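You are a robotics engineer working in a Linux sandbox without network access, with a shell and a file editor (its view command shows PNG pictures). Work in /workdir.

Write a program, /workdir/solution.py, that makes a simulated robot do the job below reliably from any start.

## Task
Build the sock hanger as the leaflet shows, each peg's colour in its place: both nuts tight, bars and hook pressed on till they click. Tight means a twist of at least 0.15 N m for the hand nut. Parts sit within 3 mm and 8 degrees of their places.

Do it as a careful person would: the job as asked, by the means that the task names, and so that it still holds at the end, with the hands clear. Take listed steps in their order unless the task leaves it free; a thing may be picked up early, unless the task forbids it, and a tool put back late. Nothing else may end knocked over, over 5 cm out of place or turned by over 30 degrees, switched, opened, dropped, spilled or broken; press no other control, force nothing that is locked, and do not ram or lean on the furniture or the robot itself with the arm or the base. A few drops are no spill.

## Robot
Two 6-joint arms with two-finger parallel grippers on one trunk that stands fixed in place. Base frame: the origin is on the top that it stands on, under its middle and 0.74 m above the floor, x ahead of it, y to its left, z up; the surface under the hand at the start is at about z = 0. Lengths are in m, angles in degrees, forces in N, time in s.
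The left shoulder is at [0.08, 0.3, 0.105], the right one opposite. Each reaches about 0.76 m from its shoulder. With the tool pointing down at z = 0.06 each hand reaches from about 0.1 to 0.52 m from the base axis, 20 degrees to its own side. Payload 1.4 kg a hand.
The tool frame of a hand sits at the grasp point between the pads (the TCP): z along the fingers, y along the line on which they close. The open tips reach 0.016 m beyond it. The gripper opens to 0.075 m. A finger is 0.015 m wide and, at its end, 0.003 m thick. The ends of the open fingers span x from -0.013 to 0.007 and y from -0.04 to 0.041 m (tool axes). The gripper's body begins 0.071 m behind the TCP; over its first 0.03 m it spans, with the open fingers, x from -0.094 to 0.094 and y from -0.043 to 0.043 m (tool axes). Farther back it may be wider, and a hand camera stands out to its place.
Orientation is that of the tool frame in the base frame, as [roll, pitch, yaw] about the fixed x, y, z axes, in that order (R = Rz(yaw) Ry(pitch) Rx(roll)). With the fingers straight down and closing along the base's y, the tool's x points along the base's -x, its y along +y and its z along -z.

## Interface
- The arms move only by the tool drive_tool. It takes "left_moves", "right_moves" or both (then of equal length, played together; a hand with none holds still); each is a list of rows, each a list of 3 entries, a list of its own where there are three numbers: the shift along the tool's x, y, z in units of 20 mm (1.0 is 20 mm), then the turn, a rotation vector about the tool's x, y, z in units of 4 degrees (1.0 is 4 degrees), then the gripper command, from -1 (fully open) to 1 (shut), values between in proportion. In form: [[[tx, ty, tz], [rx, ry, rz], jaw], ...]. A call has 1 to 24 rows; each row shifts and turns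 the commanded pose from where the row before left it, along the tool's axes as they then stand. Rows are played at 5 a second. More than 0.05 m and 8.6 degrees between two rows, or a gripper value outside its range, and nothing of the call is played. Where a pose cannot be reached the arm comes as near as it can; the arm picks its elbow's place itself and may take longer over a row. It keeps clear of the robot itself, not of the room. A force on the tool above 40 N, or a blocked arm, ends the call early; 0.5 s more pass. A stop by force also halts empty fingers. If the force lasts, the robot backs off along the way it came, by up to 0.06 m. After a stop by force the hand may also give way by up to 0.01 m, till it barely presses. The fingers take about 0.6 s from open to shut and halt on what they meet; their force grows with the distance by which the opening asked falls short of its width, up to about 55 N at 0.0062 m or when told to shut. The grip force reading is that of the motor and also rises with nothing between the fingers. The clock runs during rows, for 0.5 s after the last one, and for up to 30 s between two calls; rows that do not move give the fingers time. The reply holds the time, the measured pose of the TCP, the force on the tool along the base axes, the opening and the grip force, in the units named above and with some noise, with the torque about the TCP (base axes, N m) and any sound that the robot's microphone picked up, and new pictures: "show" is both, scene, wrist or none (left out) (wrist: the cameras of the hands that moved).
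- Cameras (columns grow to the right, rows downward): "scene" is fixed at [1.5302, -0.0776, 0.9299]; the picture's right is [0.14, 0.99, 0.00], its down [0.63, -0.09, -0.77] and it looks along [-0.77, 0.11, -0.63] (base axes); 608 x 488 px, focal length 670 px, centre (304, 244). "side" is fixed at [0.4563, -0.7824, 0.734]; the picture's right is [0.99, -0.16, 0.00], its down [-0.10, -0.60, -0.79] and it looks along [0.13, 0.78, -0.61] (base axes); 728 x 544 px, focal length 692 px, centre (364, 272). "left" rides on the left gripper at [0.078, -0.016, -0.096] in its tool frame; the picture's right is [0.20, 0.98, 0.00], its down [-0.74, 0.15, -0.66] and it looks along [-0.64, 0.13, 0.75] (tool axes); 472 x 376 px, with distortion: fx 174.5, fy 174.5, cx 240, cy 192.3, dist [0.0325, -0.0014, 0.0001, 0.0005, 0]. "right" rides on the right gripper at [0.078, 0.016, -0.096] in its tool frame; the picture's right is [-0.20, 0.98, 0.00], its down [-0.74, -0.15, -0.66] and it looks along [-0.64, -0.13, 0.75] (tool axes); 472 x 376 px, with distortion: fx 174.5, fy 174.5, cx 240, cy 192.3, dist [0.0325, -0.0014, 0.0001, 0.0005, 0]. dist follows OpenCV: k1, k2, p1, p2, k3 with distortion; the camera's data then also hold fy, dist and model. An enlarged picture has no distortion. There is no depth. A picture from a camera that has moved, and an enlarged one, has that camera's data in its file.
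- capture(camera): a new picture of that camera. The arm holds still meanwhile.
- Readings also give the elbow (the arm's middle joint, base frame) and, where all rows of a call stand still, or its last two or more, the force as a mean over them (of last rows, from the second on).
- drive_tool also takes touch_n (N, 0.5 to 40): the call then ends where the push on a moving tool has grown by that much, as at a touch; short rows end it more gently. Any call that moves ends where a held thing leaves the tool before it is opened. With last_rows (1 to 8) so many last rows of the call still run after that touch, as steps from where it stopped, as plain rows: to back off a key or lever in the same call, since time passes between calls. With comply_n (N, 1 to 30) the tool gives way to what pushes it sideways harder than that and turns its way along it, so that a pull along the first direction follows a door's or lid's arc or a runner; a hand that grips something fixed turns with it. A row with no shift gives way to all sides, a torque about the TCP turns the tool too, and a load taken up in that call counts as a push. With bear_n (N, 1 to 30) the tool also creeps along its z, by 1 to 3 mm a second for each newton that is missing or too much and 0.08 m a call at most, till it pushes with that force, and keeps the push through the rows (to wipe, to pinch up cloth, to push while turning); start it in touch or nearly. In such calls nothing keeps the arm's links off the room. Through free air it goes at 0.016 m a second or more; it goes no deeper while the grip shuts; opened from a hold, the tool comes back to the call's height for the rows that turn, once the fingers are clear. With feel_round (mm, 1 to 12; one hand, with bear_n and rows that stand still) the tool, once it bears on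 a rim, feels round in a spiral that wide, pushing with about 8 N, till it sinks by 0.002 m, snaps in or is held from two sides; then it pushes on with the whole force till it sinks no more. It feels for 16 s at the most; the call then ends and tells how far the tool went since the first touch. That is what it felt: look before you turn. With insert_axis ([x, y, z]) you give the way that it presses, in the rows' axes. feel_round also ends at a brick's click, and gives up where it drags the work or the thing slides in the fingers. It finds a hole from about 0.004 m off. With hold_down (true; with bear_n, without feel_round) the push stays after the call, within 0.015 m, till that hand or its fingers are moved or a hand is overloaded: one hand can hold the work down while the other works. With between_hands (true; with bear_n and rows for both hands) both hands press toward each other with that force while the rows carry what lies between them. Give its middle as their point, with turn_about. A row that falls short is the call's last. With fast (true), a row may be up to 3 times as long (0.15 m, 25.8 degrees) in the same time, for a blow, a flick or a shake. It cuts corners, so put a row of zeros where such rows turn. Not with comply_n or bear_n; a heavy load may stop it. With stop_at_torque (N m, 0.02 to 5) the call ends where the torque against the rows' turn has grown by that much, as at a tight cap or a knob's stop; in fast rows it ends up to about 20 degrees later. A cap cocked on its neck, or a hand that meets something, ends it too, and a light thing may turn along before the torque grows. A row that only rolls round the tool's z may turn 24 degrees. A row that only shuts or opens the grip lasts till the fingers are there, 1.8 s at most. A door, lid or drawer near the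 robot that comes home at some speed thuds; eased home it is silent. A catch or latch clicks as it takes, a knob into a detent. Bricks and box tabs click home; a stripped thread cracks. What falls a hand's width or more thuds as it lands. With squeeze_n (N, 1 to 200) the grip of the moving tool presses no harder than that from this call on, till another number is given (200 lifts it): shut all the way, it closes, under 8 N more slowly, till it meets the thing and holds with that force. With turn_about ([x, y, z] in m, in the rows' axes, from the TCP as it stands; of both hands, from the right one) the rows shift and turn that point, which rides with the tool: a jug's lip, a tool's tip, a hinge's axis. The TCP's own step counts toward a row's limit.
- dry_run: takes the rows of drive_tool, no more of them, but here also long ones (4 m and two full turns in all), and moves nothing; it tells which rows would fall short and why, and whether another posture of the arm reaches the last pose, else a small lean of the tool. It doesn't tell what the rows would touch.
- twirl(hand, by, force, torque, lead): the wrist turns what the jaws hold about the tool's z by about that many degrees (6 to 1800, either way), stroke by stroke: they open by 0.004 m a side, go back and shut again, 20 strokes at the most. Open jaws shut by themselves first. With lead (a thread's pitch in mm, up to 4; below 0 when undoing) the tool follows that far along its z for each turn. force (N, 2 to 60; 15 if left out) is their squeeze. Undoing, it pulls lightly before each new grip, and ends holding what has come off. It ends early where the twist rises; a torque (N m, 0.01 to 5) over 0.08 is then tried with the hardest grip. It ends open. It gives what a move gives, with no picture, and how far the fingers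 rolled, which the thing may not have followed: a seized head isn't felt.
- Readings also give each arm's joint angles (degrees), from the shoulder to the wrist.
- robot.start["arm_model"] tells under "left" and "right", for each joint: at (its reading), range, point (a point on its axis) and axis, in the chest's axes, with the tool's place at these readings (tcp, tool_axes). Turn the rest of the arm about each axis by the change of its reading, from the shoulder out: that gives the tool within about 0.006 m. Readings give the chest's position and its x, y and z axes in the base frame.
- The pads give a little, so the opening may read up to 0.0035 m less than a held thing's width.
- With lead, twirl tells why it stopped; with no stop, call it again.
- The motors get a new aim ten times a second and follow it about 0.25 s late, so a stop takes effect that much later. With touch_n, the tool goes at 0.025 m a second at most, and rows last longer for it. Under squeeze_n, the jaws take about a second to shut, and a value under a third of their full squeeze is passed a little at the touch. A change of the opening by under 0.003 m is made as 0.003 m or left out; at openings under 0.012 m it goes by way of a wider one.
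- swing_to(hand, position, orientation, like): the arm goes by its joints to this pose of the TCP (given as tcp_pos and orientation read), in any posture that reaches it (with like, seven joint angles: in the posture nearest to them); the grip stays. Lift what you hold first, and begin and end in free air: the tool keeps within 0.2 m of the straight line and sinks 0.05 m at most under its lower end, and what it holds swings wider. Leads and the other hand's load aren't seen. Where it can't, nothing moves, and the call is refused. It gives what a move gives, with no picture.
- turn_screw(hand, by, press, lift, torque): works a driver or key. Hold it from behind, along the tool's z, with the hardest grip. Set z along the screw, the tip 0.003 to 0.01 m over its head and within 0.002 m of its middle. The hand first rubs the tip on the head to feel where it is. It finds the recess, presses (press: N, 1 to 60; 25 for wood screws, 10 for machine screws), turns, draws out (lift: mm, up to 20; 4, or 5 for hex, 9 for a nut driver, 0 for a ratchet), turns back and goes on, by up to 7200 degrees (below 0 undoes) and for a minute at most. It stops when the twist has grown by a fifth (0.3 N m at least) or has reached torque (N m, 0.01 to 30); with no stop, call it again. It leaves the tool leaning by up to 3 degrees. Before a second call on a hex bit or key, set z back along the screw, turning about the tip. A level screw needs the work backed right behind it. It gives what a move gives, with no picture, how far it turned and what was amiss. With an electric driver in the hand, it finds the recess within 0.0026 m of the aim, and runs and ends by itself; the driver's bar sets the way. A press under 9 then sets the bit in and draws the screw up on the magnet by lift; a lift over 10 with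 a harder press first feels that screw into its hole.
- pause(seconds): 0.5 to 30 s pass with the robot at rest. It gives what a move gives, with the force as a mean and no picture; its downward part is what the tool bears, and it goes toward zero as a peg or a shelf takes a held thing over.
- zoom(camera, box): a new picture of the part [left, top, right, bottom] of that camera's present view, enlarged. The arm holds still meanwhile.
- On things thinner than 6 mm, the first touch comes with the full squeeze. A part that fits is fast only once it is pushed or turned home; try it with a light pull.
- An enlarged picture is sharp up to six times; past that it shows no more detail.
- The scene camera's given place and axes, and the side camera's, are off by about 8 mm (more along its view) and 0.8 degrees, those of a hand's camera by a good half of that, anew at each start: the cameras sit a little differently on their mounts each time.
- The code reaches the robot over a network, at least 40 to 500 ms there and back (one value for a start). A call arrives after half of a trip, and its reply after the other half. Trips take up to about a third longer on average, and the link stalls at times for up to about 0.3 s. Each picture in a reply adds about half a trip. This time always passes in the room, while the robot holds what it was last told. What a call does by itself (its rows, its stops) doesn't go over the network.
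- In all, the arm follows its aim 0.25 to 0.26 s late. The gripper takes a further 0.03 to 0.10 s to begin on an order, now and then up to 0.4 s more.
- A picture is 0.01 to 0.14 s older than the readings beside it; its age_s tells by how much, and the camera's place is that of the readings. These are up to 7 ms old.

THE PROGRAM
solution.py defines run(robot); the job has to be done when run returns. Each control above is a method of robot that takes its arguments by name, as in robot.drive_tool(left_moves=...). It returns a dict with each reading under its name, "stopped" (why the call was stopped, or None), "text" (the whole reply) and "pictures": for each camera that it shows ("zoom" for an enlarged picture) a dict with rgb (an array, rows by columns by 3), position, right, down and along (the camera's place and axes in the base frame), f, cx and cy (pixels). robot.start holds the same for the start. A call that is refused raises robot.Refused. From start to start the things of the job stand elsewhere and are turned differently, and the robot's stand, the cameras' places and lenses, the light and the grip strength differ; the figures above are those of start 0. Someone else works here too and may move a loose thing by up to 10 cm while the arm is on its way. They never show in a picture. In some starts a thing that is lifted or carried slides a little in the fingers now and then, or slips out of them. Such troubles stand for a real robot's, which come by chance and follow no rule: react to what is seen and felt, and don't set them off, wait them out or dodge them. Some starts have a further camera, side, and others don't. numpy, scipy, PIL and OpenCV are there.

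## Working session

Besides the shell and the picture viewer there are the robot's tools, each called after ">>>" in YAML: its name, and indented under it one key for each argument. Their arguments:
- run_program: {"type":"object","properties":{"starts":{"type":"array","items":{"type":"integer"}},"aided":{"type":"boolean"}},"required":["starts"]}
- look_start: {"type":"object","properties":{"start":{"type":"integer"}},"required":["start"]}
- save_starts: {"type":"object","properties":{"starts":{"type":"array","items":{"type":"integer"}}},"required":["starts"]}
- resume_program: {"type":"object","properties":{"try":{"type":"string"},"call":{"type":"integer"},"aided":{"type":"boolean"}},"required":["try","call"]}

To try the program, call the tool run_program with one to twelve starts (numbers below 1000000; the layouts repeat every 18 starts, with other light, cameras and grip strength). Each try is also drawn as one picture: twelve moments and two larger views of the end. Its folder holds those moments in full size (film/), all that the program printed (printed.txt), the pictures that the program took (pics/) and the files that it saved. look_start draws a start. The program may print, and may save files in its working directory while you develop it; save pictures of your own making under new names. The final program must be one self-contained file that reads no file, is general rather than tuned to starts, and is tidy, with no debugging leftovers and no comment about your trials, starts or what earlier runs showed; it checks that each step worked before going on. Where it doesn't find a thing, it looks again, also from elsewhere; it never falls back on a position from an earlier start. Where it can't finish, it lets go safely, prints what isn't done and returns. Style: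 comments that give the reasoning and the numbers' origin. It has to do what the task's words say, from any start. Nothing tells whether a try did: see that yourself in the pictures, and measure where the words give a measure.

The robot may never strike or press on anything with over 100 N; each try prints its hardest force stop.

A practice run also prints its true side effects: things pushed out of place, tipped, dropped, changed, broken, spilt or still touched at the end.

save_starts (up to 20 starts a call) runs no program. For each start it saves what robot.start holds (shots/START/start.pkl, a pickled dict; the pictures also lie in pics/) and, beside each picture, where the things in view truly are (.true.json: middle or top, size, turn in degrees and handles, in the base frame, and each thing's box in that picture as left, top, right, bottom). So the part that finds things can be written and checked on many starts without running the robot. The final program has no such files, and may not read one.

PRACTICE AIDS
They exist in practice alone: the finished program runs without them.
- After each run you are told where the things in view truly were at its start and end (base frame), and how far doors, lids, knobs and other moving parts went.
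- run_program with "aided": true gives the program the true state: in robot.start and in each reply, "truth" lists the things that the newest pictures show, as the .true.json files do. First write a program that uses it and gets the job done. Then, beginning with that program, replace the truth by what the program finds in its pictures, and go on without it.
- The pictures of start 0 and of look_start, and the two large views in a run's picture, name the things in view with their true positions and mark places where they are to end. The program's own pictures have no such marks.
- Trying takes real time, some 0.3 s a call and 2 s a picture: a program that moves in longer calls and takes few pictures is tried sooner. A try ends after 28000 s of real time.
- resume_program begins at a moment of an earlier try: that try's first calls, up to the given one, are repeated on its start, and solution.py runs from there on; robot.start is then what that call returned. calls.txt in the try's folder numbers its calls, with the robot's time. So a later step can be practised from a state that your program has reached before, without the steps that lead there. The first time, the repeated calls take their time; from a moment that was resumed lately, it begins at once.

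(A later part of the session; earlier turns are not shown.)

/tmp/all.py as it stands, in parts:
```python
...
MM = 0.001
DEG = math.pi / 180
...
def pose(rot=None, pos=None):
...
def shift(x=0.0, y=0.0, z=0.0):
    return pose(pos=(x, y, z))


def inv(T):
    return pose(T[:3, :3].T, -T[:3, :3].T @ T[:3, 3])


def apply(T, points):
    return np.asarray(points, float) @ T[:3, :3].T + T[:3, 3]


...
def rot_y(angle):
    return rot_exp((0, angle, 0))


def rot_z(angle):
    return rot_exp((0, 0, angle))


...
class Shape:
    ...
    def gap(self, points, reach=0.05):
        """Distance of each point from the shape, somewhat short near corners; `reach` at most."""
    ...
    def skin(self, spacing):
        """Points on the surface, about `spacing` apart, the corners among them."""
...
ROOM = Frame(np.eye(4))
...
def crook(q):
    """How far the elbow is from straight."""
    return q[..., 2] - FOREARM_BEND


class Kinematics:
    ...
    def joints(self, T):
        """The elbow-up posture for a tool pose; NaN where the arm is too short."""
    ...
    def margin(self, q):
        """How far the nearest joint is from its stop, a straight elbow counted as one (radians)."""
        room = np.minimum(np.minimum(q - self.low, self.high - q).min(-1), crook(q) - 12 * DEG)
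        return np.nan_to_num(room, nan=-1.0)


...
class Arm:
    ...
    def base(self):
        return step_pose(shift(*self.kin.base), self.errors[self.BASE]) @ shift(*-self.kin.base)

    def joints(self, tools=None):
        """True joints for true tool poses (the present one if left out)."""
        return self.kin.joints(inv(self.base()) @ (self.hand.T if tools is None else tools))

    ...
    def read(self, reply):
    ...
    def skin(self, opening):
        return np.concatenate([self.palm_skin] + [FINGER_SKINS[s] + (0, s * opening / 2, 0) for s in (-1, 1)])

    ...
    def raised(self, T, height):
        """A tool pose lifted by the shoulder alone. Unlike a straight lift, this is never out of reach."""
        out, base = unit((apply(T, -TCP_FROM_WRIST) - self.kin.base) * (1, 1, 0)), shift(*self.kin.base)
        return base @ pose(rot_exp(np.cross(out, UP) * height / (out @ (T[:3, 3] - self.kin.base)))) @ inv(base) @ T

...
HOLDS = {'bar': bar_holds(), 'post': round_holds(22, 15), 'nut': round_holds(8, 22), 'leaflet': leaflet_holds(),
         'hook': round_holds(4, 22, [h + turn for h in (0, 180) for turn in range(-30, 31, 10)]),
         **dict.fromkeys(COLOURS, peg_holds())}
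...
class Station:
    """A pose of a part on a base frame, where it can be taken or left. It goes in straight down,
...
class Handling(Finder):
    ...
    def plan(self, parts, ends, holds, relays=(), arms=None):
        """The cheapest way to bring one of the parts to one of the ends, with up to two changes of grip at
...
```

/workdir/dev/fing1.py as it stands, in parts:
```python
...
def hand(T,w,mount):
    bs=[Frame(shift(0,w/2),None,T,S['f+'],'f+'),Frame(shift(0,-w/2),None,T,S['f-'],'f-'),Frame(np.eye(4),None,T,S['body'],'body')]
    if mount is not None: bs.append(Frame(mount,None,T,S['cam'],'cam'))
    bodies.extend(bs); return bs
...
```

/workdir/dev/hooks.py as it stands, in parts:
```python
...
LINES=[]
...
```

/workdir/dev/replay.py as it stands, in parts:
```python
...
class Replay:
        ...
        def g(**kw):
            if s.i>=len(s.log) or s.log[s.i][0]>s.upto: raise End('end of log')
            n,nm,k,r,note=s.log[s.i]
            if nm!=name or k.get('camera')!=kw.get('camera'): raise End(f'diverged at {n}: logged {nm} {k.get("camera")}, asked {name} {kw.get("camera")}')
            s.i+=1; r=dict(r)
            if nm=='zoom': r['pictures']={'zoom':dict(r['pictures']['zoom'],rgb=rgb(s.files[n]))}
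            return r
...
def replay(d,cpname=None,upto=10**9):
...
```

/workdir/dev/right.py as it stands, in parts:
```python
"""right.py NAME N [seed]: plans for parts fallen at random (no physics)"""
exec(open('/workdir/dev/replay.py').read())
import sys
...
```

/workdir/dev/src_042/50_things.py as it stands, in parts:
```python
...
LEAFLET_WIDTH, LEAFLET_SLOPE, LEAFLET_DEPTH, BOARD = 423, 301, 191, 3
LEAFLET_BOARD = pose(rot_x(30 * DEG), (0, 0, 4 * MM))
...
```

```bash
cd /workdir; sed -n 135,225p src/70_cell.py; sed -n 1,317p src/60_arm.py | grep -n "def \|^class " | head -60; cat dev/pp.py; cat dev/reads.py
```

```text
            if fit.support()[0] < 0.4:
                fit.undo()
                return False
            arm.camera.frame.cov = fit.cov + spread(0.4, 0.1)
        return True

    # --- moving

    def gaps(self, arm, joints, opening, ignore=(), load=None, reach=0.03):
        """The gap from each point of an arm and its load to all else, for a batch of true joints."""
        tools, links = arm.layout(joints)
        skin = arm.skin(opening)
        if load is not None:
            skin = np.r_[skin, apply(load.T, SKINS[load.name])]
        points = skin @ tools[:, :3, :3].transpose(0, 2, 1) + tools[:, None, :3, 3]
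        shoulder, upper = links[:, :1], unit(links[:, 3:4] - links[:, :1])
        along = np.clip(np.sum((points - shoulder) * upper, 2, keepdims=True), 0, UPPER_ARM)
        own = np.linalg.norm(points - shoulder - along * upper, axis=2) - LINK_RADIUS - 8 * MM
        of_skin = np.minimum(np.minimum(points[..., 2], own), reach)
        of_links = np.full(links.shape[:2], reach + LINK_RADIUS)
        low, high = points.min(1), points.max(1)
        for body in self.scene():
            if body in ignore or body is arm.load or body in arm.bodies():
                continue
            T = body.world()
            corners = apply(T, cube(body.shape.middle, (body.shape.high - body.shape.low) / 2))
            near = np.nonzero(np.all((high > corners.min(0) - reach) & (low < corners.max(0) + reach), 1))[0]
            if len(near):
                of_skin[near] = np.minimum(of_skin[near], body.shape.gap(apply(inv(T), points[near]), reach))
            if body is not arm.foot and corners[:, 2].max() > 0.135:
                of_links = np.minimum(of_links, body.shape.gap(apply(inv(T), links), reach + LINK_RADIUS))
        if load is not None and load.shape.radius > 0.15:
            T = tools @ load.T
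            of_links = np.minimum(of_links, load.shape.gap((links - T[:, None, :3, 3]) @ T[:, :3, :3], reach + LINK_RADIUS))
        return np.c_[of_skin, of_links - LINK_RADIUS]

    def route(self, arm, goal, opening, room, lean=math.pi):
        """A path of true joints that keeps `room` from things (near its ends, what these have)
        and leans the hand by no more than `lean`; None if none is found."""
        start = arm.joints()
        ends = np.array([start, goal])
        had, tips = self.gaps(arm, ends, opening, load=arm.load, reach=room), arm.kin.tool(ends)
        play = min(4 * DEG, *arm.kin.margin(ends))

        def faults(joints):
            """By how much each demand is missed, in metres or, for angles, as an arc of 0.2 m."""
            tools = arm.kin.tool(joints)
            away = np.linalg.norm(tools[:, None, :3, 3] - tips[:, :3, 3], axis=2)
            need = np.minimum(room, (had.min(1) - 4 * MM + 0.12 * away).min(1))
            leaning = np.arccos(np.clip((tools[:, :3, :3] @ tips[0, 2, :3])[:, 2], -1, 1))
            return np.c_[need[:, None] - self.gaps(arm, joints, opening, load=arm.load, reach=room + 6 * MM),
                         0.2 * (leaning - lean), 0.2 * (play - 2 * DEG - arm.kin.margin(joints))]

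        # Drawing the shoulder back raises the hand from any posture.
        arches = [np.array([start, start - back, goal - back, goal]) for back in np.outer((0, 6, 12, 22), np.eye(6)[1] * DEG)]
        for k, arch in enumerate(arches + arches[::-1]):
            path = spaced(arch if k < len(arches) else relaxed(arch, faults), 1.5 * DEG)
            if all(faults(path[i::5]).max() < max(MM, (k - 3) * 0.13 * had.min()) for i in range(min(5, len(path)))):
                return path
        return None

    def draw_back(self, arm):
        """Draws a load out from under things, level and toward the wrist, if that way is free."""
        T = shift(*-0.06 * unit((arm.hand.T[:3, 2] + 0.3 * (arm.hand.T[:3, 3] - arm.kin.base)) * (1, 1, 0))) @ arm.hand.T
        path = arm.line(arm.hand.T, T)
        free = arm.load is not None and arm.kin.margin(path).min() > 0 and self.gaps(arm, path[1:], arm.width, load=arm.load).min() > MM
        if free:
            arm.slide(T, 0.4)
        return free

    def travel(self, arm, T, opening=None, pace=1.0, room=0.018, lean=math.pi):
        goal = arm.joints(T) if np.ndim(T) == 2 else T
        if arm.kin.margin(goal) < -3 * DEG:
            raise Trouble(f'out of the {arm.side} arm\'s reach')
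        for attempt in range(4):
            path = self.route(arm, goal, max(arm.width, opening or 0), room, lean)
            if path is not None:
                break
            if attempt == 3 or not self.draw_back(arm):
                raise Trouble(f'no free way for the {arm.side} arm')
        if opening is not None:
            arm.jaw = 1 - 2 * opening / FULL_OPENING
        reply = arm.follow(path, pace)
        if reply['stopped']:
            raise Trouble(f'the {arm.side} arm was stopped: {reply["stopped"]}')

    def rest(self, arm):
        if np.abs(arm.joints() - self.HOME[arm.side]).max() > 3 * DEG:
            self.travel(arm, self.HOME[arm.side])
5:class Trouble(Exception):
9:class Camera:
10:    def __init__(self, name, picture, frame):
15:    def box_round(self, points):
24:class Arm:
40:    def __init__(self, robot, side):
69:    def bodies(self):
74:    def bear(self, force=(0, 0, 0), point=(0, 0, 0)):
78:    def outer_torques(self, q):
82:    def strength(self, q, point):
88:    def torques(self, q):
94:    def bend(self, q, way=0):
99:    def base(self):
102:    def joints(self, tools=None):
106:    def reading_for(self, true, way=0):
109:    def error_rates(self):
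117:    def set_joints(self, q):
129:    def place(self):
136:    def learn_place(self, before, cov):
147:    def trust(self, cov):
151:    def tool_reading(self, reply):
155:    def read(self, reply):
167:    def skin(self, opening):
170:    def layout(self, joints):
179:    def raised(self, T, height):
184:    def hover(self, T):
188:    def aim_for(self, q, way=0):
193:    def learn_lag(self, before, way):
202:    def swing(self, aim):
210:    def regain_aim(self):
218:    def took(self, reply):
229:    def nudge(self, T, free=True):
244:    def settle(self, T, within=1.5 * MM, tries=6):
252:    def play(self, aims, **options):
276:    def follow(self, path, pace=1.0, free=True, **options):
302:    def line(self, A, B):
308:    def slide(self, T, pace=0.6, **options):
314:    def set_jaws(self, opening, squeeze=None):
import sys
exec(open('/workdir/dev/lg.py').read())
from PIL import Image, ImageDraw
out=sys.argv[1]; cols=int(sys.argv[2]); ims=[]
for spec in sys.argv[3:]:
    run,ns=spec.split(':')
    d,S,LOG,FF,K=load(run); pf=picfiles(d,LOG)
    sel=[]
    for t in ns.split(','):
        if '-' in t: a,b=map(int,t.split('-')); sel+=[n for n in range(a,b+1) if n in pf]
        else: sel.append(int(t))
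    for n in sel:
        if n in pf:
            im=Image.open(pf[n]).convert('RGB').resize((472,376)); ImageDraw.Draw(im).text((4,360),run[-7:]+' '+str(n),fill=(255,0,0)); ims.append(im)
rows=-(-len(ims)//cols); M=Image.new('RGB',(472*cols,376*rows))
for i,im in enumerate(ims): M.paste(im,(i%cols*472,i//cols*376))
M.save('/workdir/view/'+out+'.png')
import sys
exec(open('/workdir/dev/lg.py').read())
run,lo,hi=sys.argv[1],int(sys.argv[2]),int(sys.argv[3])
d,S,LOG,FF,K=load(run)
for n,name,kw,r,note in LOG:
    if lo<=n<=hi and name!='zoom':
        h='right' if ('right_moves' in kw or kw.get('hand')=='right') else 'left'
        T=rd(r,h)
        print(n,name,h,len(kw.get(h+'_moves',[])),round(r['time'],1),(inv(KIT)@T)[:3,3].round(4)*1e3,r[h+'_wrist_force'],r[h+'_grip_width'],r['stopped'],r.get('heard'))
```

```bash
cd /workdir; python3 dev/pp.py m63 4 043_start2:32-39 043_start14:32-39
```

```text
(no output)
```

View /workdir/view/m63.png

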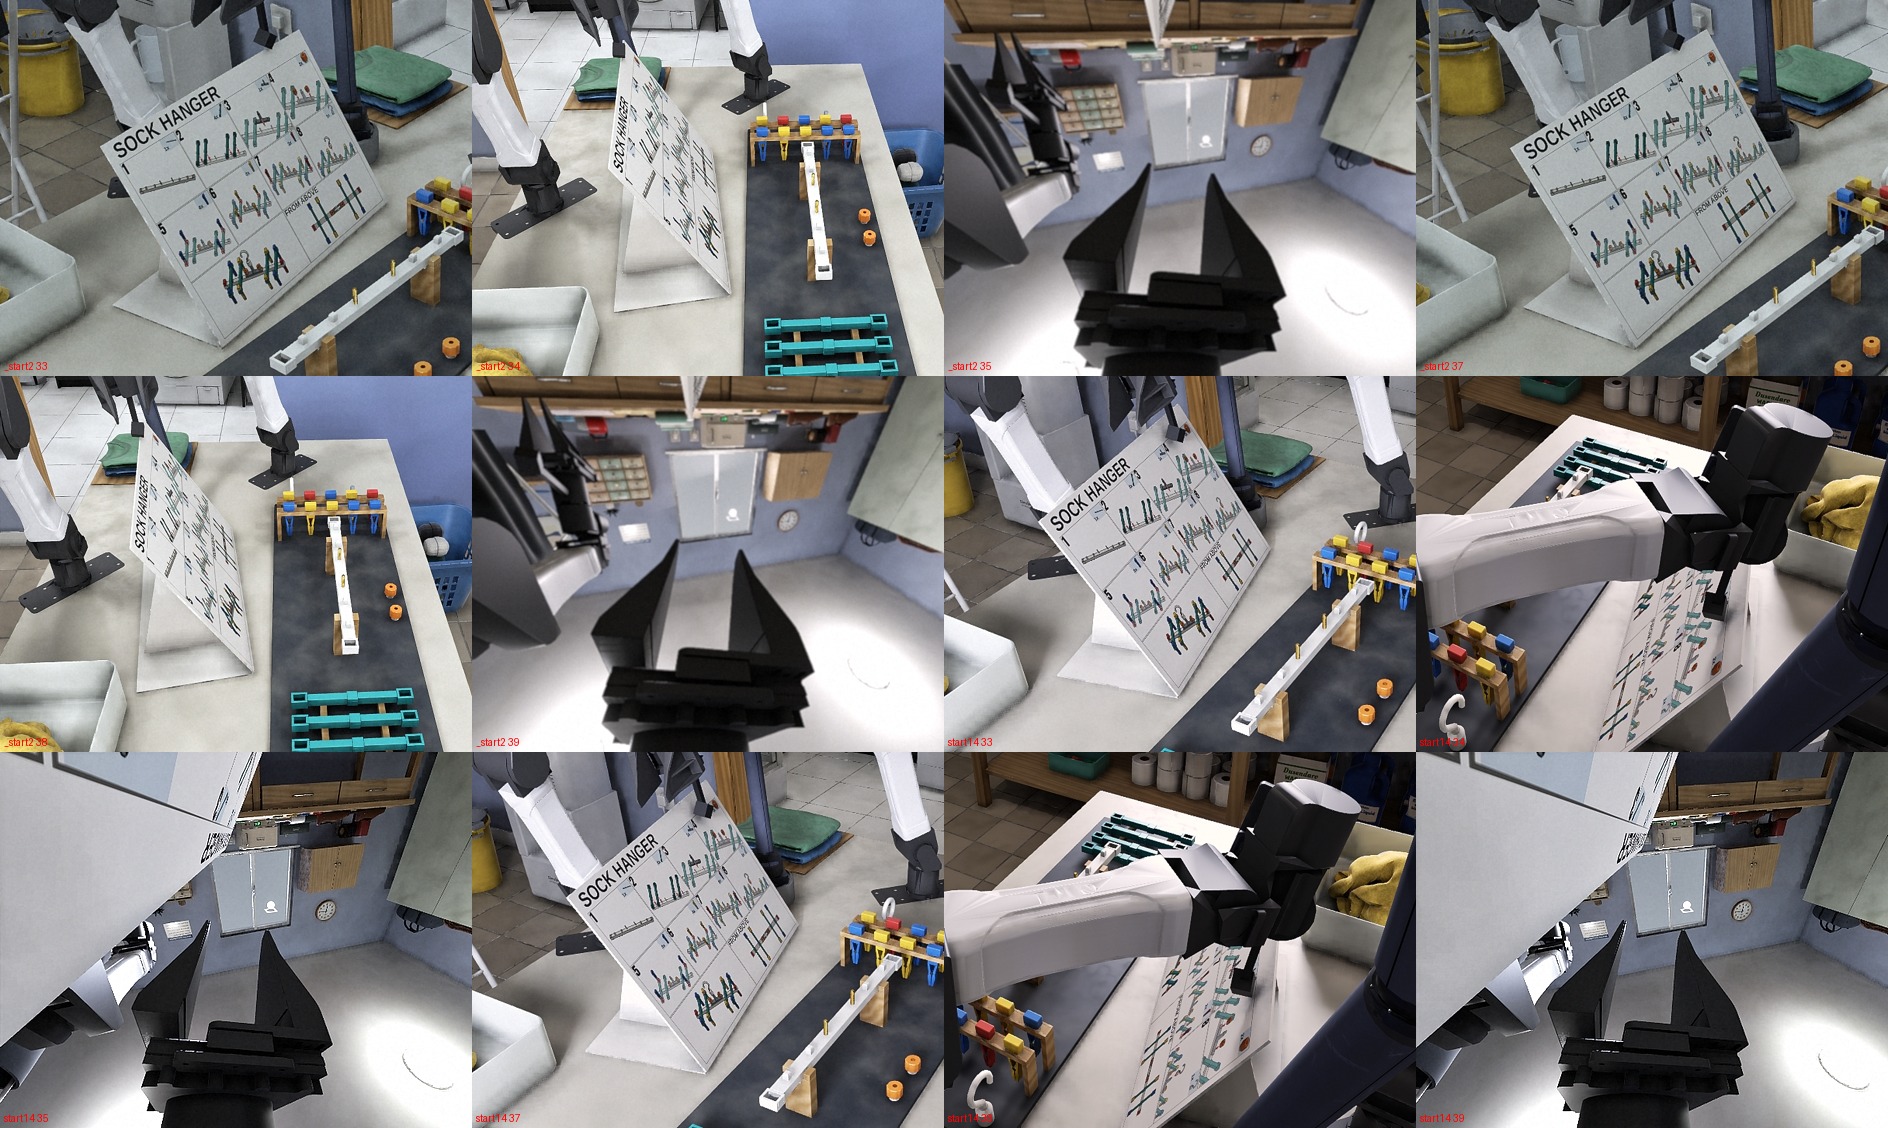

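```bash
cd /workdir; sed -n 160,317p src/60_arm.py; python3 dev/reads.py 043_start2 28 46;  python3 dev/reads.py 043_start14 28 46
```

```text
        self.width, self.force = reply[self.side + '_grip_width'], np.array(reply[self.side + '_wrist_force'])
        self.torque = np.array(reply[self.side + '_wrist_torque'])
        for finger, side in zip(self.fingers, (-1, 1)):
            finger.T = shift(y=side * self.width / 2)

    # --- the arm as an obstacle

    def skin(self, opening):
        return np.concatenate([self.palm_skin] + [FINGER_SKINS[s] + (0, s * opening / 2, 0) for s in (-1, 1)])

    def layout(self, joints):
        """Tool poses, and points along the links, for a batch of true joints."""
        tools, points, _ = self.kin.chain(joints)
        parts = np.linspace(0, 1, 6)[:, None, None, None]
        along = points[:, 1:4] + parts * (points[:, 2:5] - points[:, 1:4])
        return self.base() @ tools, apply(self.base(), np.moveaxis(along, 0, 1).reshape(len(tools), -1, 3))

    # --- moving

    def raised(self, T, height):
        """A tool pose lifted by the shoulder alone. Unlike a straight lift, this is never out of reach."""
        out, base = unit((apply(T, -TCP_FROM_WRIST) - self.kin.base) * (1, 1, 0)), shift(*self.kin.base)
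        return base @ pose(rot_exp(np.cross(out, UP) * height / (out @ (T[:3, 3] - self.kin.base)))) @ inv(base) @ T

    def hover(self, T):
        """Where the open fingers are clear of what they hold at T."""
        return self.raised(T @ shift(z=-0.008), 0.022)

    def aim_for(self, q, way=0):
        """The aim that brings the readings to q, for joints that come moving this way (-1, 0 or 1)."""
        back, forth = self.lag
        return q + (back + forth + way * (forth - back)) / 2 - self.outer_torques(q) / self.STIFFNESS

    def learn_lag(self, before, way):
        """Each joint that was sent one way shows how far it trails that way (a Kalman filter for each)."""
        self.lag_var += min(1.0, 0.003 + np.abs(self.q - before).max() / (60 * DEG)) * (0.15 * self.BAND) ** 2
        if self.aim is not None:
            gain = self.lag_var / (self.lag_var + self.SCATTER ** 2) * (np.array([[-1], [1]]) == way)
            miss = np.clip(self.aim - self.aim_for(self.q, way), -3 * self.SCATTER, 3 * self.SCATTER)
            self.lag = np.clip(self.lag + gain * miss, self.LAG - self.BAND, self.LAG + self.BAND)
            self.lag_var *= 1 - gain

    def swing(self, aim):
        """Sets the joints' aim outright, whatever it was before."""
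        T = self.kin.tool(aim)
        reply = self.robot.swing_to(hand=self.side, position=T[:3, 3].tolist(), like=self.kin.to_reading(aim),
                                    orientation=Rotation.from_matrix(T[:3, :3]).as_euler('xyz', degrees=True).tolist())
        self.aim = aim
        return self.took(reply)

    def regain_aim(self):
        """Rows start from the aim, so a lost one is set anew; failing that, it is close to the readings."""
        if self.aim is None:
            with contextlib.suppress(self.robot.Refused):
                self.swing(self.aim_for(self.q))
        if self.aim is None:
            self.aim = self.aim_for(self.q)

    def took(self, reply):
        self.read(reply)
        if reply['stopped'] or any(key.startswith(self.side + ' hand out of reach') for key in reply):
            self.aim = None  # the robot has changed the aim, and doesn't tell to what
        if self.load is not None and ('left the tool' in str(reply['stopped']) or self.width < min(2 * MM, self.held - MM)):
            part, self.load = self.load, None
            part.T, part.parent = part.world(), ROOM
            self.bear()
            raise Trouble(f'the {part.name} slipped from the fingers')
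        return reply

    def nudge(self, T, free=True):
        """One step to a tool pose, each joint aimed past its mark by what friction holds back.
        A joint that is right already is aimed at its place, where friction keeps it."""
        true = self.joints(T)
        if self.kin.margin(true) < -6 * DEG:
            raise Trouble(f'out of the {self.side} arm\'s reach')
        before, step = self.q, self.reading_for(true) - self.q
        way = np.sign(step) * (np.abs(step) > 0.3 * self.SCATTER)
        try:
            reply = self.swing(self.aim_for(self.reading_for(true, way), way))
        except self.robot.Refused as refusal:
            raise Trouble(f'the {self.side} arm would not move ({refusal})')
        self.learn_lag(before, way * free)
        return reply

    def settle(self, T, within=1.5 * MM, tries=6):
        """Nudges till the TCP is this close to a pose along each axis; every step scatters a little."""
        for _ in range(tries):
            turn = np.linalg.norm(pose_step(self.hand.T, T)[3:])
            if np.all(np.abs(T[:3, 3] - self.hand.T[:3, 3]) < within) and turn < 1.5 * DEG:
                break
            self.nudge(T)

    def play(self, aims, **options):
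        """Plays joint aims as rows; an aim that is the present one holds still."""
        self.regain_aim()
        aims = list(aims)
        while True:
            tools = self.kin.tool(np.array([self.aim] + aims))
            steps = [np.round(pose_step(a, b), 9) for a, b in zip(tools, tools[1:])]
            long = [np.linalg.norm(s[:3]) > 0.049 or np.linalg.norm(s[3:]) > 8.5 * DEG for s in steps]
            if not any(long):
                break
            i = long.index(True)
            aims.insert(i, (([self.aim] + aims)[i] + aims[i]) / 2)
        rows = [[(s[:3] / 0.02).tolist(), (s[3:] / (4 * DEG)).tolist(), float(self.jaw)] for s in steps]
        for first in range(0, len(rows), 24):
            try:
                reply = self.robot.drive_tool(**{self.side + '_moves': rows[first:first + 24]}, **options)
            except self.robot.Refused as refusal:
                raise Trouble(f'the {self.side} arm would not move ({refusal})')
            self.aim = aims[:first + 24][-1]
            self.took(reply)
            if self.aim is None:
                break
        return reply

    def follow(self, path, pace=1.0, free=True, **options):
        """Goes along a dense path of true joints, easing in and out."""
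        tools = self.kin.tool(path)
        steps = np.array([pose_step(a, b) for a, b in zip(tools, tools[1:])])
        cost = np.maximum(np.linalg.norm(steps[:, :3], axis=1) / 0.038, np.linalg.norm(steps[:, 3:], axis=1) / (6.5 * DEG))
        done = np.r_[0, np.cumsum(np.maximum(cost, np.abs(np.diff(path, axis=0)).max(1) / (9 * DEG)) + 1e-9)] / pace
        count = 2
        while True:
            speed = np.minimum(1, np.minimum(0.45 * np.arange(1, count + 1), 0.3 * np.arange(count, 0, -1)))
            if speed.sum() >= done[-1]:
                break
            count += 1
        marks = np.cumsum(speed) / speed.sum() * done[-1]
        before, way, aims = self.q, np.zeros(6), []
        stuck = before
        for true in np.transpose([np.interp(marks, done, column) for column in path.T]):
            want = self.reading_for(true)
            way = np.where(np.abs(want - stuck) > 0.15 * DEG, np.sign(want - stuck), way)
            stuck = np.where(np.abs(want - stuck) > 0.15 * DEG, want, stuck)
            aims.append(np.clip(self.aim_for(self.reading_for(true, way), way), self.kin.low, self.kin.high))
        reply = self.play(aims, **options)
        self.slack = np.where(way, way, self.slack)
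        self.place()
        self.learn_lag(before, way * free)
        return reply

    def line(self, A, B):
        """True joints along the straight way between two tool poses."""
        step = pose_step(A, B)
        count = int(max(np.linalg.norm(step[:3]) / 0.012, np.linalg.norm(step[3:]) / (3 * DEG))) + 2
        return self.joints(np.array([step_pose(A, part * step) for part in np.linspace(0, 1, count)]))

    def slide(self, T, pace=0.6, **options):
        path = self.line(self.hand.T, T)
        if self.kin.margin(path).min() < -6 * DEG:
            raise Trouble(f'out of the {self.side} arm\'s reach')
        return self.follow(path, pace, **options)

    def set_jaws(self, opening, squeeze=None):
        self.jaw = float(np.clip(1 - 2 * opening / FULL_OPENING, -1, 1))
        self.regain_aim()
        return self.play([self.aim], **({'squeeze_n': squeeze} if squeeze else {}))
28 drive_tool left 10 33.2 [-77.8 -97.9 198.7] [-3.1, 4.0, -3.2] 0.03 None None
32 drive_tool left 13 57.9 [ -75.  -328.3  369.2] [-0.5, 6.8, 5.2] 0.045 None None
36 drive_tool left 4 60.7 [ -62.7 -338.1  367.3] [-2.5, 3.8, 14.6] 0.045 None None
40 drive_tool left 9 64.2 [ -52.2 -344.4  360.2] [-7.1, 3.1, 16.8] 0.045 None None
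41 swing_to left 0 65.0 [ -51.8 -344.3  358.8] [-4.9, 1.5, 20.4] 0.045 None None
42 swing_to left 0 65.9 [ -51.5 -344.7  358.6] [-5.1, 1.1, 20.0] 0.045 None None
43 drive_tool left 1 67.0 [ -51.5 -344.7  358.5] [-5.0, 2.7, 20.1] 0.0 None None
44 drive_tool left 15 70.7 [ -50.3 -376.5  380.2] [0.1, 0.6, 0.7] 0.0 None None
28 drive_tool left 9 34.1 [-84.7  60.8 209.1] [1.5, 0.0, 1.2] 0.0299 None None
32 drive_tool left 19 61.7 [ -92.2 -347.9  347.6] [1.3, 4.2, -2.0] 0.0449 None None
36 pause left 0 64.7 [ -92.2 -348.   347.7] [0.7, 2.9, -0.7] 0.0449 None None
42 drive_tool left 1 69.6 [ -92.3 -348.3  347.8] [1.7, 3.3, -1.3] 0.0449 None None
43 drive_tool left 3 70.9 [-107.6 -343.4  367.8] [1.5, -1.4, -0.2] 0.0449 None None
46 drive_tool left 4 77.5 [ -83.2 -366.8  355.1] [1.8, 8.9, -1.8] 0.0449 None None
```

```bash
cd /workdir; cat dev/replay.py; grep -n "LEAFLET\|BOARD" src/50_things.py; grep -n "PALM\|palm\|STALK" src/*.py | head -20; sed -n 24,68p src/60_arm.py
```

```text
"""Replays a logged run offline: calls get the logged replies, whatever their arguments."""
import sys,os,glob,json,pickle
os.chdir('/workdir')
exec(compile(''.join(open(f).read() for f in sorted(glob.glob('src/*.py'))+['dev/hooks.py']),'/tmp/all.py','exec'))
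open('/tmp/all.py','w').write(''.join(open(f).read() for f in sorted(glob.glob('src/*.py'))+['dev/hooks.py']))
sys.path.insert(0,'/workdir/dev')
from montage import montage
class End(BaseException): pass
def rgb(f): return cv2.imread(f)[:,:,::-1].copy()
class Replay:
    class Refused(Exception): pass
    def __init__(s,d,upto=10**9):
        s.d=d=d if '/' in d else 'runs/'+d; S,s.log,s.fits=pickle.load(open(d+'/log.pkl','rb')); s.i=0; s.upto=upto
        S['pictures']={os.path.basename(f)[4:-4]:dict(json.load(open(f[:-4]+'.json')),rgb=rgb(f)) for f in glob.glob(d+'/pics/000_*.png')}
        s.start=S
        fs=sorted(glob.glob(d+'/pics/*_zoom.png'),key=lambda f:int(os.path.basename(f).split('_')[0])); ns=[e[0] for e in s.log if e[1]=='zoom']
        s.files=dict(zip(ns,fs[len(fs)-len(ns):]))
    def seek(s,n): s.i=[e[0] for e in s.log].index(n+1)
    def __getattr__(s,name):
        if name.startswith('__'): raise AttributeError(name)
        def g(**kw):
            if s.i>=len(s.log) or s.log[s.i][0]>s.upto: raise End('end of log')
            n,nm,k,r,note=s.log[s.i]
            if nm!=name or k.get('camera')!=kw.get('camera'): raise End(f'diverged at {n}: logged {nm} {k.get("camera")}, asked {name} {kw.get("camera")}')
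            s.i+=1; r=dict(r)
            if nm=='zoom': r['pictures']={'zoom':dict(r['pictures']['zoom'],rgb=rgb(s.files[n]))}
            return r
        return g
def replay(d,cpname=None,upto=10**9):
    global CHECKPOINT
    LINES.clear(); LOG.clear(); FITS.clear()
    r=Replay(d,upto); rb=Spy(r)
    if cpname:
        CHECKPOINT=base64.b64encode(open(cpname if '/' in cpname else f'{r.d}/cp_{cpname}.pkl','rb').read()); c=restore(rb)
        if rb.n<r.log[-1][0]: r.seek(rb.n)
    else: c=Job(rb); rb.cell=c
    return c
def checkpoint(c,name): pass
def overlay(view,bodies,scene,scale=1,spacing=3):
    im=cv2.resize(view.rgb[:,:,::-1].copy(),None,fx=scale,fy=scale,interpolation=cv2.INTER_CUBIC)
    scene=[b for b in scene if view.shows(b)]
    for b in bodies:
        if not view.shows(b): continue
        o=Outline(view,b,scene,spacing/scale)
        for (u,v),pl in zip(o.start,o.plain):
            im[min(int((v+.5)*scale),im.shape[0]-1),min(int((u+.5)*scale),im.shape[1]-1)]=(0,255,0) if pl else (255,0,255)
    return im
def put(a,q,w=None):
    q=a.joints(q) if np.ndim(q)==2 else q
    a.q=a.reading_for(q); a.q=a.reading_for(q); a.place()
    if w is not None:
        a.width=w
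        for f,s in zip(a.fingers,(-1,1)): f.T=shift(y=s*w/2)
82:LEAFLET_WIDTH, LEAFLET_SLOPE, LEAFLET_DEPTH, BOARD = 423, 301, 191, 3
83:LEAFLET_BOARD = pose(rot_x(30 * DEG), (0, 0, 4 * MM))
87:    board = box(about(0, LEAFLET_WIDTH), (-BOARD, 0), (0, LEAFLET_SLOPE), 'paper')
88:    return Shape([Solid(*np.split(apply(LEAFLET_BOARD, board.corners), 2), 'paper', lines='outline'),
89:                  box(about(0, 420), (-LEAFLET_DEPTH, -3), (0, 4), 'paper', lines='outline'),
src/50_things.py:111:def palm_shape(mount):
src/60_arm.py:53:        self.palm = Frame(np.eye(4), None, self.hand, palm_shape(self.told_mount), 'palm')
src/60_arm.py:54:        self.palm_skin = self.palm.shape.skin(16 * MM)
src/60_arm.py:55:        self.extremes = np.concatenate([self.palm.shape.solids[0].corners[4:], self.palm.shape.solids[-1].corners[::2]])
src/60_arm.py:70:        return [self.palm] + self.fingers + self.links
src/60_arm.py:168:        return np.concatenate([self.palm_skin] + [FINGER_SKINS[s] + (0, s * opening / 2, 0) for s in (-1, 1)])
class Arm:
    """Joint vectors come in three kinds: as aimed (`aim`), as read (`q`), and as they truly are.
    Friction parts the first two; offsets, sag and play part the last two."""

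    STIFFNESS = np.array([80, 80, 80, 10, 10, 10])  # N m a radian, from pressing on the mat
    MASSES = np.array([1.3, 0.85, 0.8, 0.8])  # kg, rough: the three links and the hand
    # How far a joint's aim is ahead of it, when it comes to rest going back and going forth.
    LAG = np.array([[-0.25, -1.3, -0.7, -0.64, -0.37, -0.25], [0.25, 0.75, 0.42, 0.22, 0.31, 0.25]]) * DEG
    BAND = (LAG[1] - LAG[0]) / 2
    SCATTER = np.array([0.1, 0.13, 0.4, 0.38, 0.1, 0.1]) * DEG  # how much that differs from move to move
    BASE, OFFSET, SAG, SLACK, PLAY = (slice(i, i + 6) for i in range(0, 30, 6))
    SLACK_SIZE = np.array([0.135, 0.01, 0.01, 0.01, 0.06, 0.05]) * DEG  # weight takes it up in the middle joints
    PLAY_SIZE = np.array([0.1, 0.15, 0.2, 0.3, 0.25, 0.25]) * DEG
    ERROR_SIZES = np.r_[np.array([14, 8, 4]) * MM, np.array([0.4, 0.5, 1]) * DEG, np.array([0.5, 0.7, 0.7, 3, 1.8, 2.8]) * DEG,
                        np.array([0.01, 0.1, 0.15, 0.8, 0.8, 0.8]) * DEG, 0.5 * SLACK_SIZE, PLAY_SIZE]

    def __init__(self, robot, side):
        start, self.robot, self.side = robot.start, robot, side
        self.kin = Kinematics(start['arm_model'][side], start['chest position'])
        if side == 'right':
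            self.kin.low[0] = -48 * DEG  # any farther, the hand is past the table's edge, among things that aren't mapped
        self.errors, self.slack = np.zeros(30), np.zeros(6)
        self.errors[self.SLACK] = self.SLACK_SIZE
        self.errors[self.SAG] = np.array([0, 0.1, 0.15, 0.6, 0.6, 0.6]) * DEG
        self.lag, self.lag_var = self.LAG.copy(), np.tile(0.3 * self.BAND, (2, 1)) ** 2

        self.hand = Frame(self.tool_reading(start), name=side)
        self.told_mount = inv(self.hand.T) @ camera_pose(start['pictures'][side])
        self.camera = Camera(side, start['pictures'][side], Frame(self.told_mount.copy(), spread(5, 0.5), self.hand))
        self.palm = Frame(np.eye(4), None, self.hand, palm_shape(self.told_mount), 'palm')
        self.palm_skin = self.palm.shape.skin(16 * MM)
        self.extremes = np.concatenate([self.palm.shape.solids[0].corners[4:], self.palm.shape.solids[-1].corners[::2]])
        self.fingers = [Frame(np.eye(4), None, self.hand, FINGER_SHAPES[s], 'finger') for s in (-1, 1)]
        self.links = [Frame(np.eye(4), shape=shape, name='link') for shape in LINK_SHAPES]
        self.foot = Frame(shift(*self.kin.base), shape=FOOT_SHAPE, name='foot')
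        self.aim, self.jaw, self.load, self.held = None, -1.0, None, 0.0
        self.bear()

        # The hand is degrees off its reading; yet pointing down straight ahead, its tips are off by millimetres only.
        self.q = self.seen_at = self.kin.joints(self.hand.T) * (0, 1, 1, 1, 0, 0)
        cov, rates = np.diag(self.ERROR_SIZES ** 2), self.error_rates()[:3]
        self.cov = self.first_cov = cov - cov @ rates.T @ np.linalg.solve(rates @ cov @ rates.T + (7 * MM) ** 2 * np.eye(3), rates @ cov)
        self.strayed = 0.0
        self.read(start)
```

```bash
cd /workdir; sed -n 80,132p src/50_things.py; cat > /tmp/l1.py <<'E'
exec(open('/workdir/dev/replay.py').read())
for s in (2,14,1,17,15):
    c=replay(f'043_start{s}','read'); a=c.arms[0]; L=c.leaflet
    ends=[Station(ROOM,pose(rot_z(turn*DEG),apply(a.base(),(x,y,0))*(1,1,0))@shift(y=.085),.045) for turn,x,y in ((11,.152,.568),)]
    w=c.plan([L],ends,HOLDS['leaflet'],arms=[a]); h=w[3]; B=L.T@LEAFLET_BOARD; Tb=inv(LEAFLET_BOARD)@h.T
    print(s,LINES[-1][-110:], 'x',Tb[0,3].round(3), 'hand sd',np.sqrt(np.diag(a.hand.cov))[:3]*1e3,'leaflet',np.sqrt(np.diag(L.cov))[:3]*1e3)
    def rep(name,T):
        q=a.joints(T); sk=apply(T,a.palm_skin); g=L.shape.gap(apply(inv(L.T),sk)); i=g.argmin()
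        gf=L.shape.gap(apply(inv(L.T)@T,a.skin(.045)[len(a.palm_skin):])).min()
        print('  %-22s margin %5.1f crook %3.0f palm gap %5.1f at %s fingers %5.1f cam(board) %s'%(name,a.kin.margin(q)/DEG,crook(q)/DEG,g[i]*1e3,(a.palm_skin[i]*1e3).round(),gf*1e3,(apply(inv(B)@T,a.told_mount[:3,3])*1e3-(0,0,LEAFLET_SLOPE)).round()))
    rep('hold',L.T@h.T); rep('hover',L.T@h.hover); rep('raised',a.raised(L.T@h.hover,.04))
    for dy,dz,ry,rz in ((-3,30,-5,-30),(-3,40,-5,-35),(-10,40,-5,-35),(-3,45,-5,-45),(0,45,0,-45),(0,50,5,-50)):
        rep(str((dy,dz,ry,rz)),B@shift(0,dy*MM,dz*MM)@Tb@pose(rot_y(ry*DEG)@rot_z(rz*DEG)))
E
python3 /tmp/l1.py
```

```text
# The leaflet's frame lies under the middle of its front edge, with y to the reader.
LEAFLET_WIDTH, LEAFLET_SLOPE, LEAFLET_DEPTH, BOARD = 423, 301, 191, 3
LEAFLET_BOARD = pose(rot_x(30 * DEG), (0, 0, 4 * MM))


def leaflet_shape():
    board = box(about(0, LEAFLET_WIDTH), (-BOARD, 0), (0, LEAFLET_SLOPE), 'paper')
    return Shape([Solid(*np.split(apply(LEAFLET_BOARD, board.corners), 2), 'paper', lines='outline'),
                  box(about(0, 420), (-LEAFLET_DEPTH, -3), (0, 4), 'paper', lines='outline'),
                  *(taper(about(x, 3), (-182, -4), 4, about(x, 3), about(-117, 3), 196, 'paper', 'none') for x in (-130, 130))])


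SHAPES = {'tray': tray_shape(), 'spine': spine_shape(), 'bar': bar_shape(), 'nut': nut_shape(),
          'post': post_shape(), 'hook': hook_shape(), 'leaflet': leaflet_shape(),
          **{paint: peg_shape(paint) for paint in COLOURS}}
SKINS = {name: shape.skin(0.03 if name == 'leaflet' else 0.008) for name, shape in SHAPES.items() if name != 'tray'}

# Sections of a finger along the tool's z: z, both ends in x, inner and outer face from the pad.
FINGER = [(13, -5.2, 6, 0.1, 2.1), (11, -7.3, 6.4, 0.2, 2.4), (-3, -19.8, 6.4, 0.4, 4.6),
          (-17, -32.5, 6.6, 1.2, 7.7), (-31, -44.5, 6.5, 2, 13.9), (-45, -61.6, 7, 3.3, 19.6),
          (-58, -95, 5, 4, 28), (-69, -95, 5, 4, 28)]
TIP, FULL_OPENING = 16, 75 * MM  # the tips touch things a little beyond where they are seen to end


def finger_shape(side):
    rings = [np.array(oblong((x0, x1), (side * y0, side * y1), z)) * MM for z, x0, x1, y0, y1 in FINGER]
    return Shape([Solid(a, b, 'black', lines='outline' if b[0, 2] > -50 * MM else 'none')
                  for a, b in zip(rings, rings[1:])])


def palm_shape(mount):
    """The gripper's body, and the camera on its stalk: a 20 mm cube just behind the lens."""
    cube = box(about(0, 21), about(0, 21), about(-15.5, 21), 'black').corners
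    return Shape([box((-95, 7), about(0, 90), (-88, -67), 'black', lines='none'),
                  rod((-44, 0, -88), (-44, 0, -195), 28.2, 'black', lines='outline'),
                  rod((-20, 0, -116), apply(mount, cube.mean(0)) / MM, 6, 'clear', sides=4, lines='none'),
                  Solid(*np.split(apply(mount, cube), 2), 'clear', lines='none')])


FINGER_SHAPES = {side: finger_shape(side) for side in (-1, 1)}
FINGER_SKINS = {side: np.r_[FINGER_SHAPES[side].skin(11 * MM),
                            np.array([(x, side * y, TIP) for x in (-5, 6) for y in (0, 3)]) * MM] for side in (-1, 1)}

# The arm's three links and its foot as round bars, and the post between the arms.
LINK_RADIUS = 0.046
LINK_SHAPES = [Shape([rod((0, 0, -30), (0, 0, length / MM + 30), LINK_RADIUS / MM, 'white', sides=8, lines='none')])
               for length in (UPPER_ARM, FOREARM, WRIST)]
FOOT_SHAPE = Shape([rod((0, 0, -105), (0, 0, 0), 42, 'black', sides=8, lines='none'),
                    box(about(0, 70.6), about(0, 200), (-105, -103), 'black', lines='outline'),
                    box(about(0, 76), about(0, 204), (-105, -35), 'clear', lines='none')])
TRUNK_SHAPE = Shape([rod((0, 0, z0), (0, 0, z1), r0, 'black', r1, sides=12, lines='none')
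                     for z0, z1, r0, r1 in ((0, 50, 51, 51), (50, 115, 46, 27), (115, 900, 22, 22))])Traceback (most recent call last):
  File "/tmp/l1.py", line 6, in <module>
    print(s,LINES[-1][-110:], 'x',Tb[0,3].round(3), 'hand sd',np.sqrt(np.diag(a.hand.cov))[:3]*1e3,'leaflet',np.sqrt(np.diag(L.cov))[:3]*1e3)
                                                                                                                     ~~~~~~~^^^^^^^
    raise ValueError("Input must be 1- or 2-d.")
ValueError: Input must be 1- or 2-d.
```

```bash
cd /workdir; sed -i "s/,'leaflet',np.sqrt(np.diag(L.cov))\[:3\]\*1e3)/)/" /tmp/l1.py; python3 /tmp/l1.py
```

```text
2 n leaflet 2.5 20 [('left', [-79.0, -176.0, 0.0], (74, 18), 48), ('left', [-726.0, 207.0, -0.0], (74, 66), 91)] x 0.01 hand sd [0.39 0.42 0.35]
  hold                   margin  34.4 crook  57 palm gap   3.2 at [  7.   0. -67.] fingers  21.0 cam(board) [-107.  -18.  -55.]
  hover                  margin  34.5 crook  58 palm gap  20.0 at [  59.   -6. -110.] fingers  16.3 cam(board) [-101.  -37.  -30.]
  raised                 margin  34.4 crook  58 palm gap  -0.6 at [  76.   -5. -107.] fingers  43.8 cam(board) [-108.  -14.   -4.]
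  (-3, 30, -5, -30)      margin  35.5 crook  61 palm gap  18.0 at [  7.  30. -78.] fingers  12.0 cam(board) [-98. -58. -17.]
  (-3, 40, -5, -35)      margin  35.3 crook  59 palm gap  21.9 at [  7.  30. -67.] fingers  10.5 cam(board) [-97. -63.  -2.]
  (-10, 40, -5, -35)     margin  34.8 crook  58 palm gap  21.3 at [  7.  45. -67.] fingers   5.9 cam(board) [-97. -70.  -2.]
  (-3, 45, -5, -45)      margin  35.6 crook  59 palm gap  22.4 at [  7.  45. -78.] fingers   9.3 cam(board) [-94. -72.  14.]
  (0, 45, 0, -45)        margin  34.9 crook  48 palm gap  25.4 at [  7.  45. -67.] fingers  10.2 cam(board) [-95. -69.  23.]
  (0, 50, 5, -50)        margin  19.0 crook  31 palm gap  29.6 at [  7.  45. -67.] fingers  10.3 cam(board) [-93. -73.  43.]
14 n leaflet 2.2 16 [('left', [-87.0, -178.0, 0.0], (74, 16), 52), ('left', [-719.0, 213.0, -0.0], (74, 66), 91)] x 0.0 hand sd [0.28 0.3  0.32]
  hold                   margin  32.2 crook  61 palm gap   2.6 at [  76.   -4. -107.] fingers  21.0 cam(board) [-117.  -17.  -54.]
  hover                  margin  32.0 crook  62 palm gap  19.8 at [  41.  -10. -105.] fingers  16.3 cam(board) [-111.  -36.  -30.]
  raised                 margin  31.8 crook  61 palm gap  -0.7 at [  76.   -4. -107.] fingers  43.6 cam(board) [-118.  -12.   -4.]
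  (-3, 30, -5, -30)      margin  32.9 crook  65 palm gap  18.0 at [  7.  30. -78.] fingers  12.0 cam(board) [-108.  -57.  -17.]
  (-3, 40, -5, -35)      margin  32.8 crook  63 palm gap  21.9 at [  7.  30. -67.] fingers  10.5 cam(board) [-107.  -62.   -2.]
  (-10, 40, -5, -35)     margin  32.3 crook  62 palm gap  21.3 at [  7.  45. -78.] fingers   5.9 cam(board) [-107.  -69.   -2.]
  (-3, 45, -5, -45)      margin  33.1 crook  63 palm gap  22.4 at [  7.  45. -78.] fingers   9.3 cam(board) [-104.  -70.   13.]
  (0, 45, 0, -45)        margin  32.6 crook  52 palm gap  25.4 at [  7.  45. -67.] fingers  10.2 cam(board) [-106.  -67.   23.]
  (0, 50, 5, -50)        margin  24.4 crook  36 palm gap  29.6 at [  7.  45. -67.] fingers  10.3 cam(board) [-104.  -71.   42.]
1 leaflet 8.4 50 [('left', [-111.0, -197.0, -0.0], (71, 24), 24), ('left', [-736.0, 194.0, -0.0], (71, 67), 94)] x 0.02 hand sd [0.41 0.4  0.32]
  hold                   margin  27.0 crook  39 palm gap   3.1 at [  75.   -5. -107.] fingers  21.0 cam(board) [-98. -17. -48.]
  hover                  margin  28.1 crook  41 palm gap  20.0 at [  41.  -10. -104.] fingers  16.3 cam(board) [-93. -36. -23.]
  raised                 margin  28.0 crook  40 palm gap   0.3 at [  83.   -6. -100.] fingers  42.4 cam(board) [-100.  -11.    3.]
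  (-3, 30, -5, -30)      margin  28.8 crook  46 palm gap  18.0 at [  7.  30. -67.] fingers  12.0 cam(board) [-90. -57. -11.]
  (-3, 40, -5, -35)      margin  28.7 crook  42 palm gap  25.6 at [  7.  30. -67.] fingers  10.5 cam(board) [-88. -62.   4.]
  (-10, 40, -5, -35)     margin  28.3 crook  41 palm gap  21.3 at [  7.  45. -67.] fingers   5.9 cam(board) [-88. -69.   4.]
  (-3, 45, -5, -45)      margin  28.9 crook  44 palm gap  22.4 at [  7.  45. -78.] fingers   9.1 cam(board) [-85. -71.  19.]
  (0, 45, 0, -45)        margin  12.3 crook  24 palm gap  25.4 at [  7.  45. -67.] fingers  10.2 cam(board) [-86. -68.  29.]
  (0, 50, 5, -50)        margin -57.3 crook nan palm gap  33.7 at [  7.  45. -67.] fingers  10.3 cam(board) [-83. -71.  48.]
17 n leaflet 1.9 12 [('left', [-62.0, -169.0, -0.0], (69, 8), 59), ('left', [-733.0, 192.0, -0.0], (69, 69), 89)] x 0.0 hand sd [0.39 0.42 0.34]
  hold                   margin  46.0 crook  68 palm gap   2.9 at [  76.   -4. -107.] fingers  21.0 cam(board) [-121.  -17.  -42.]
  hover                  margin  46.2 crook  68 palm gap  20.0 at [  41.  -10. -105.] fingers  16.3 cam(board) [-116.  -36.  -18.]
  raised                 margin  46.2 crook  67 palm gap   3.7 at [  84.   -6. -100.] fingers  43.0 cam(board) [-125.  -15.    7.]
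  (-3, 30, -5, -30)      margin  47.6 crook  70 palm gap  21.1 at [  7.  30. -67.] fingers  12.0 cam(board) [-111.  -57.   -5.]
  (-3, 40, -5, -35)      margin  47.4 crook  67 palm gap  28.3 at [  7.  45. -78.] fingers  10.5 cam(board) [-110.  -62.    9.]
  (-10, 40, -5, -35)     margin  46.7 crook  67 palm gap  21.3 at [  7.  45. -67.] fingers   5.8 cam(board) [-110.  -69.    9.]
  (-3, 45, -5, -45)      margin  47.8 crook  68 palm gap  22.4 at [  7.  45. -67.] fingers   8.6 cam(board) [-106.  -71.   24.]
  (0, 45, 0, -45)        margin  45.9 crook  58 palm gap  28.0 at [  7.  45. -67.] fingers  10.2 cam(board) [-106.  -68.   34.]
  (0, 50, 5, -50)        margin  33.5 crook  46 palm gap  37.7 at [  7.  45. -67.] fingers  10.3 cam(board) [-103.  -72.   53.]
15  leaflet 2.0 14 [('left', [-87.0, -171.0, -0.0], (69, 14), 52), ('left', [-733.0, 202.0, -0.0], (69, 69), 89)] x 0.0 hand sd [0.3  0.43 0.34]
  hold                   margin  38.7 crook  61 palm gap   2.9 at [  76.   -4. -107.] fingers  21.0 cam(board) [-121.  -17.  -42.]
  hover                  margin  38.4 crook  61 palm gap  20.0 at [  42.  -10. -105.] fingers  16.3 cam(board) [-116.  -36.  -18.]
  raised                 margin  38.3 crook  61 palm gap   2.2 at [  84.   -6. -100.] fingers  42.4 cam(board) [-124.  -13.    7.]
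  (-3, 30, -5, -30)      margin  39.5 crook  64 palm gap  21.1 at [  7.  30. -67.] fingers  12.0 cam(board) [-111.  -57.   -6.]
  (-3, 40, -5, -35)      margin  39.3 crook  62 palm gap  28.3 at [  7.  45. -67.] fingers  10.5 cam(board) [-110.  -62.    9.]
  (-10, 40, -5, -35)     margin  38.7 crook  61 palm gap  21.3 at [  7.  45. -67.] fingers   5.8 cam(board) [-110.  -69.    9.]
  (-3, 45, -5, -45)      margin  39.6 crook  62 palm gap  22.4 at [  7.  45. -67.] fingers   8.6 cam(board) [-106.  -71.   24.]
  (0, 45, 0, -45)        margin  39.1 crook  51 palm gap  28.0 at [  7.  45. -67.] fingers  10.2 cam(board) [-106.  -68.   33.]
  (0, 50, 5, -50)        margin  23.7 crook  36 palm gap  37.7 at [  7.  45. -67.] fingers  10.3 cam(board) [-103.  -72.   53.]
```

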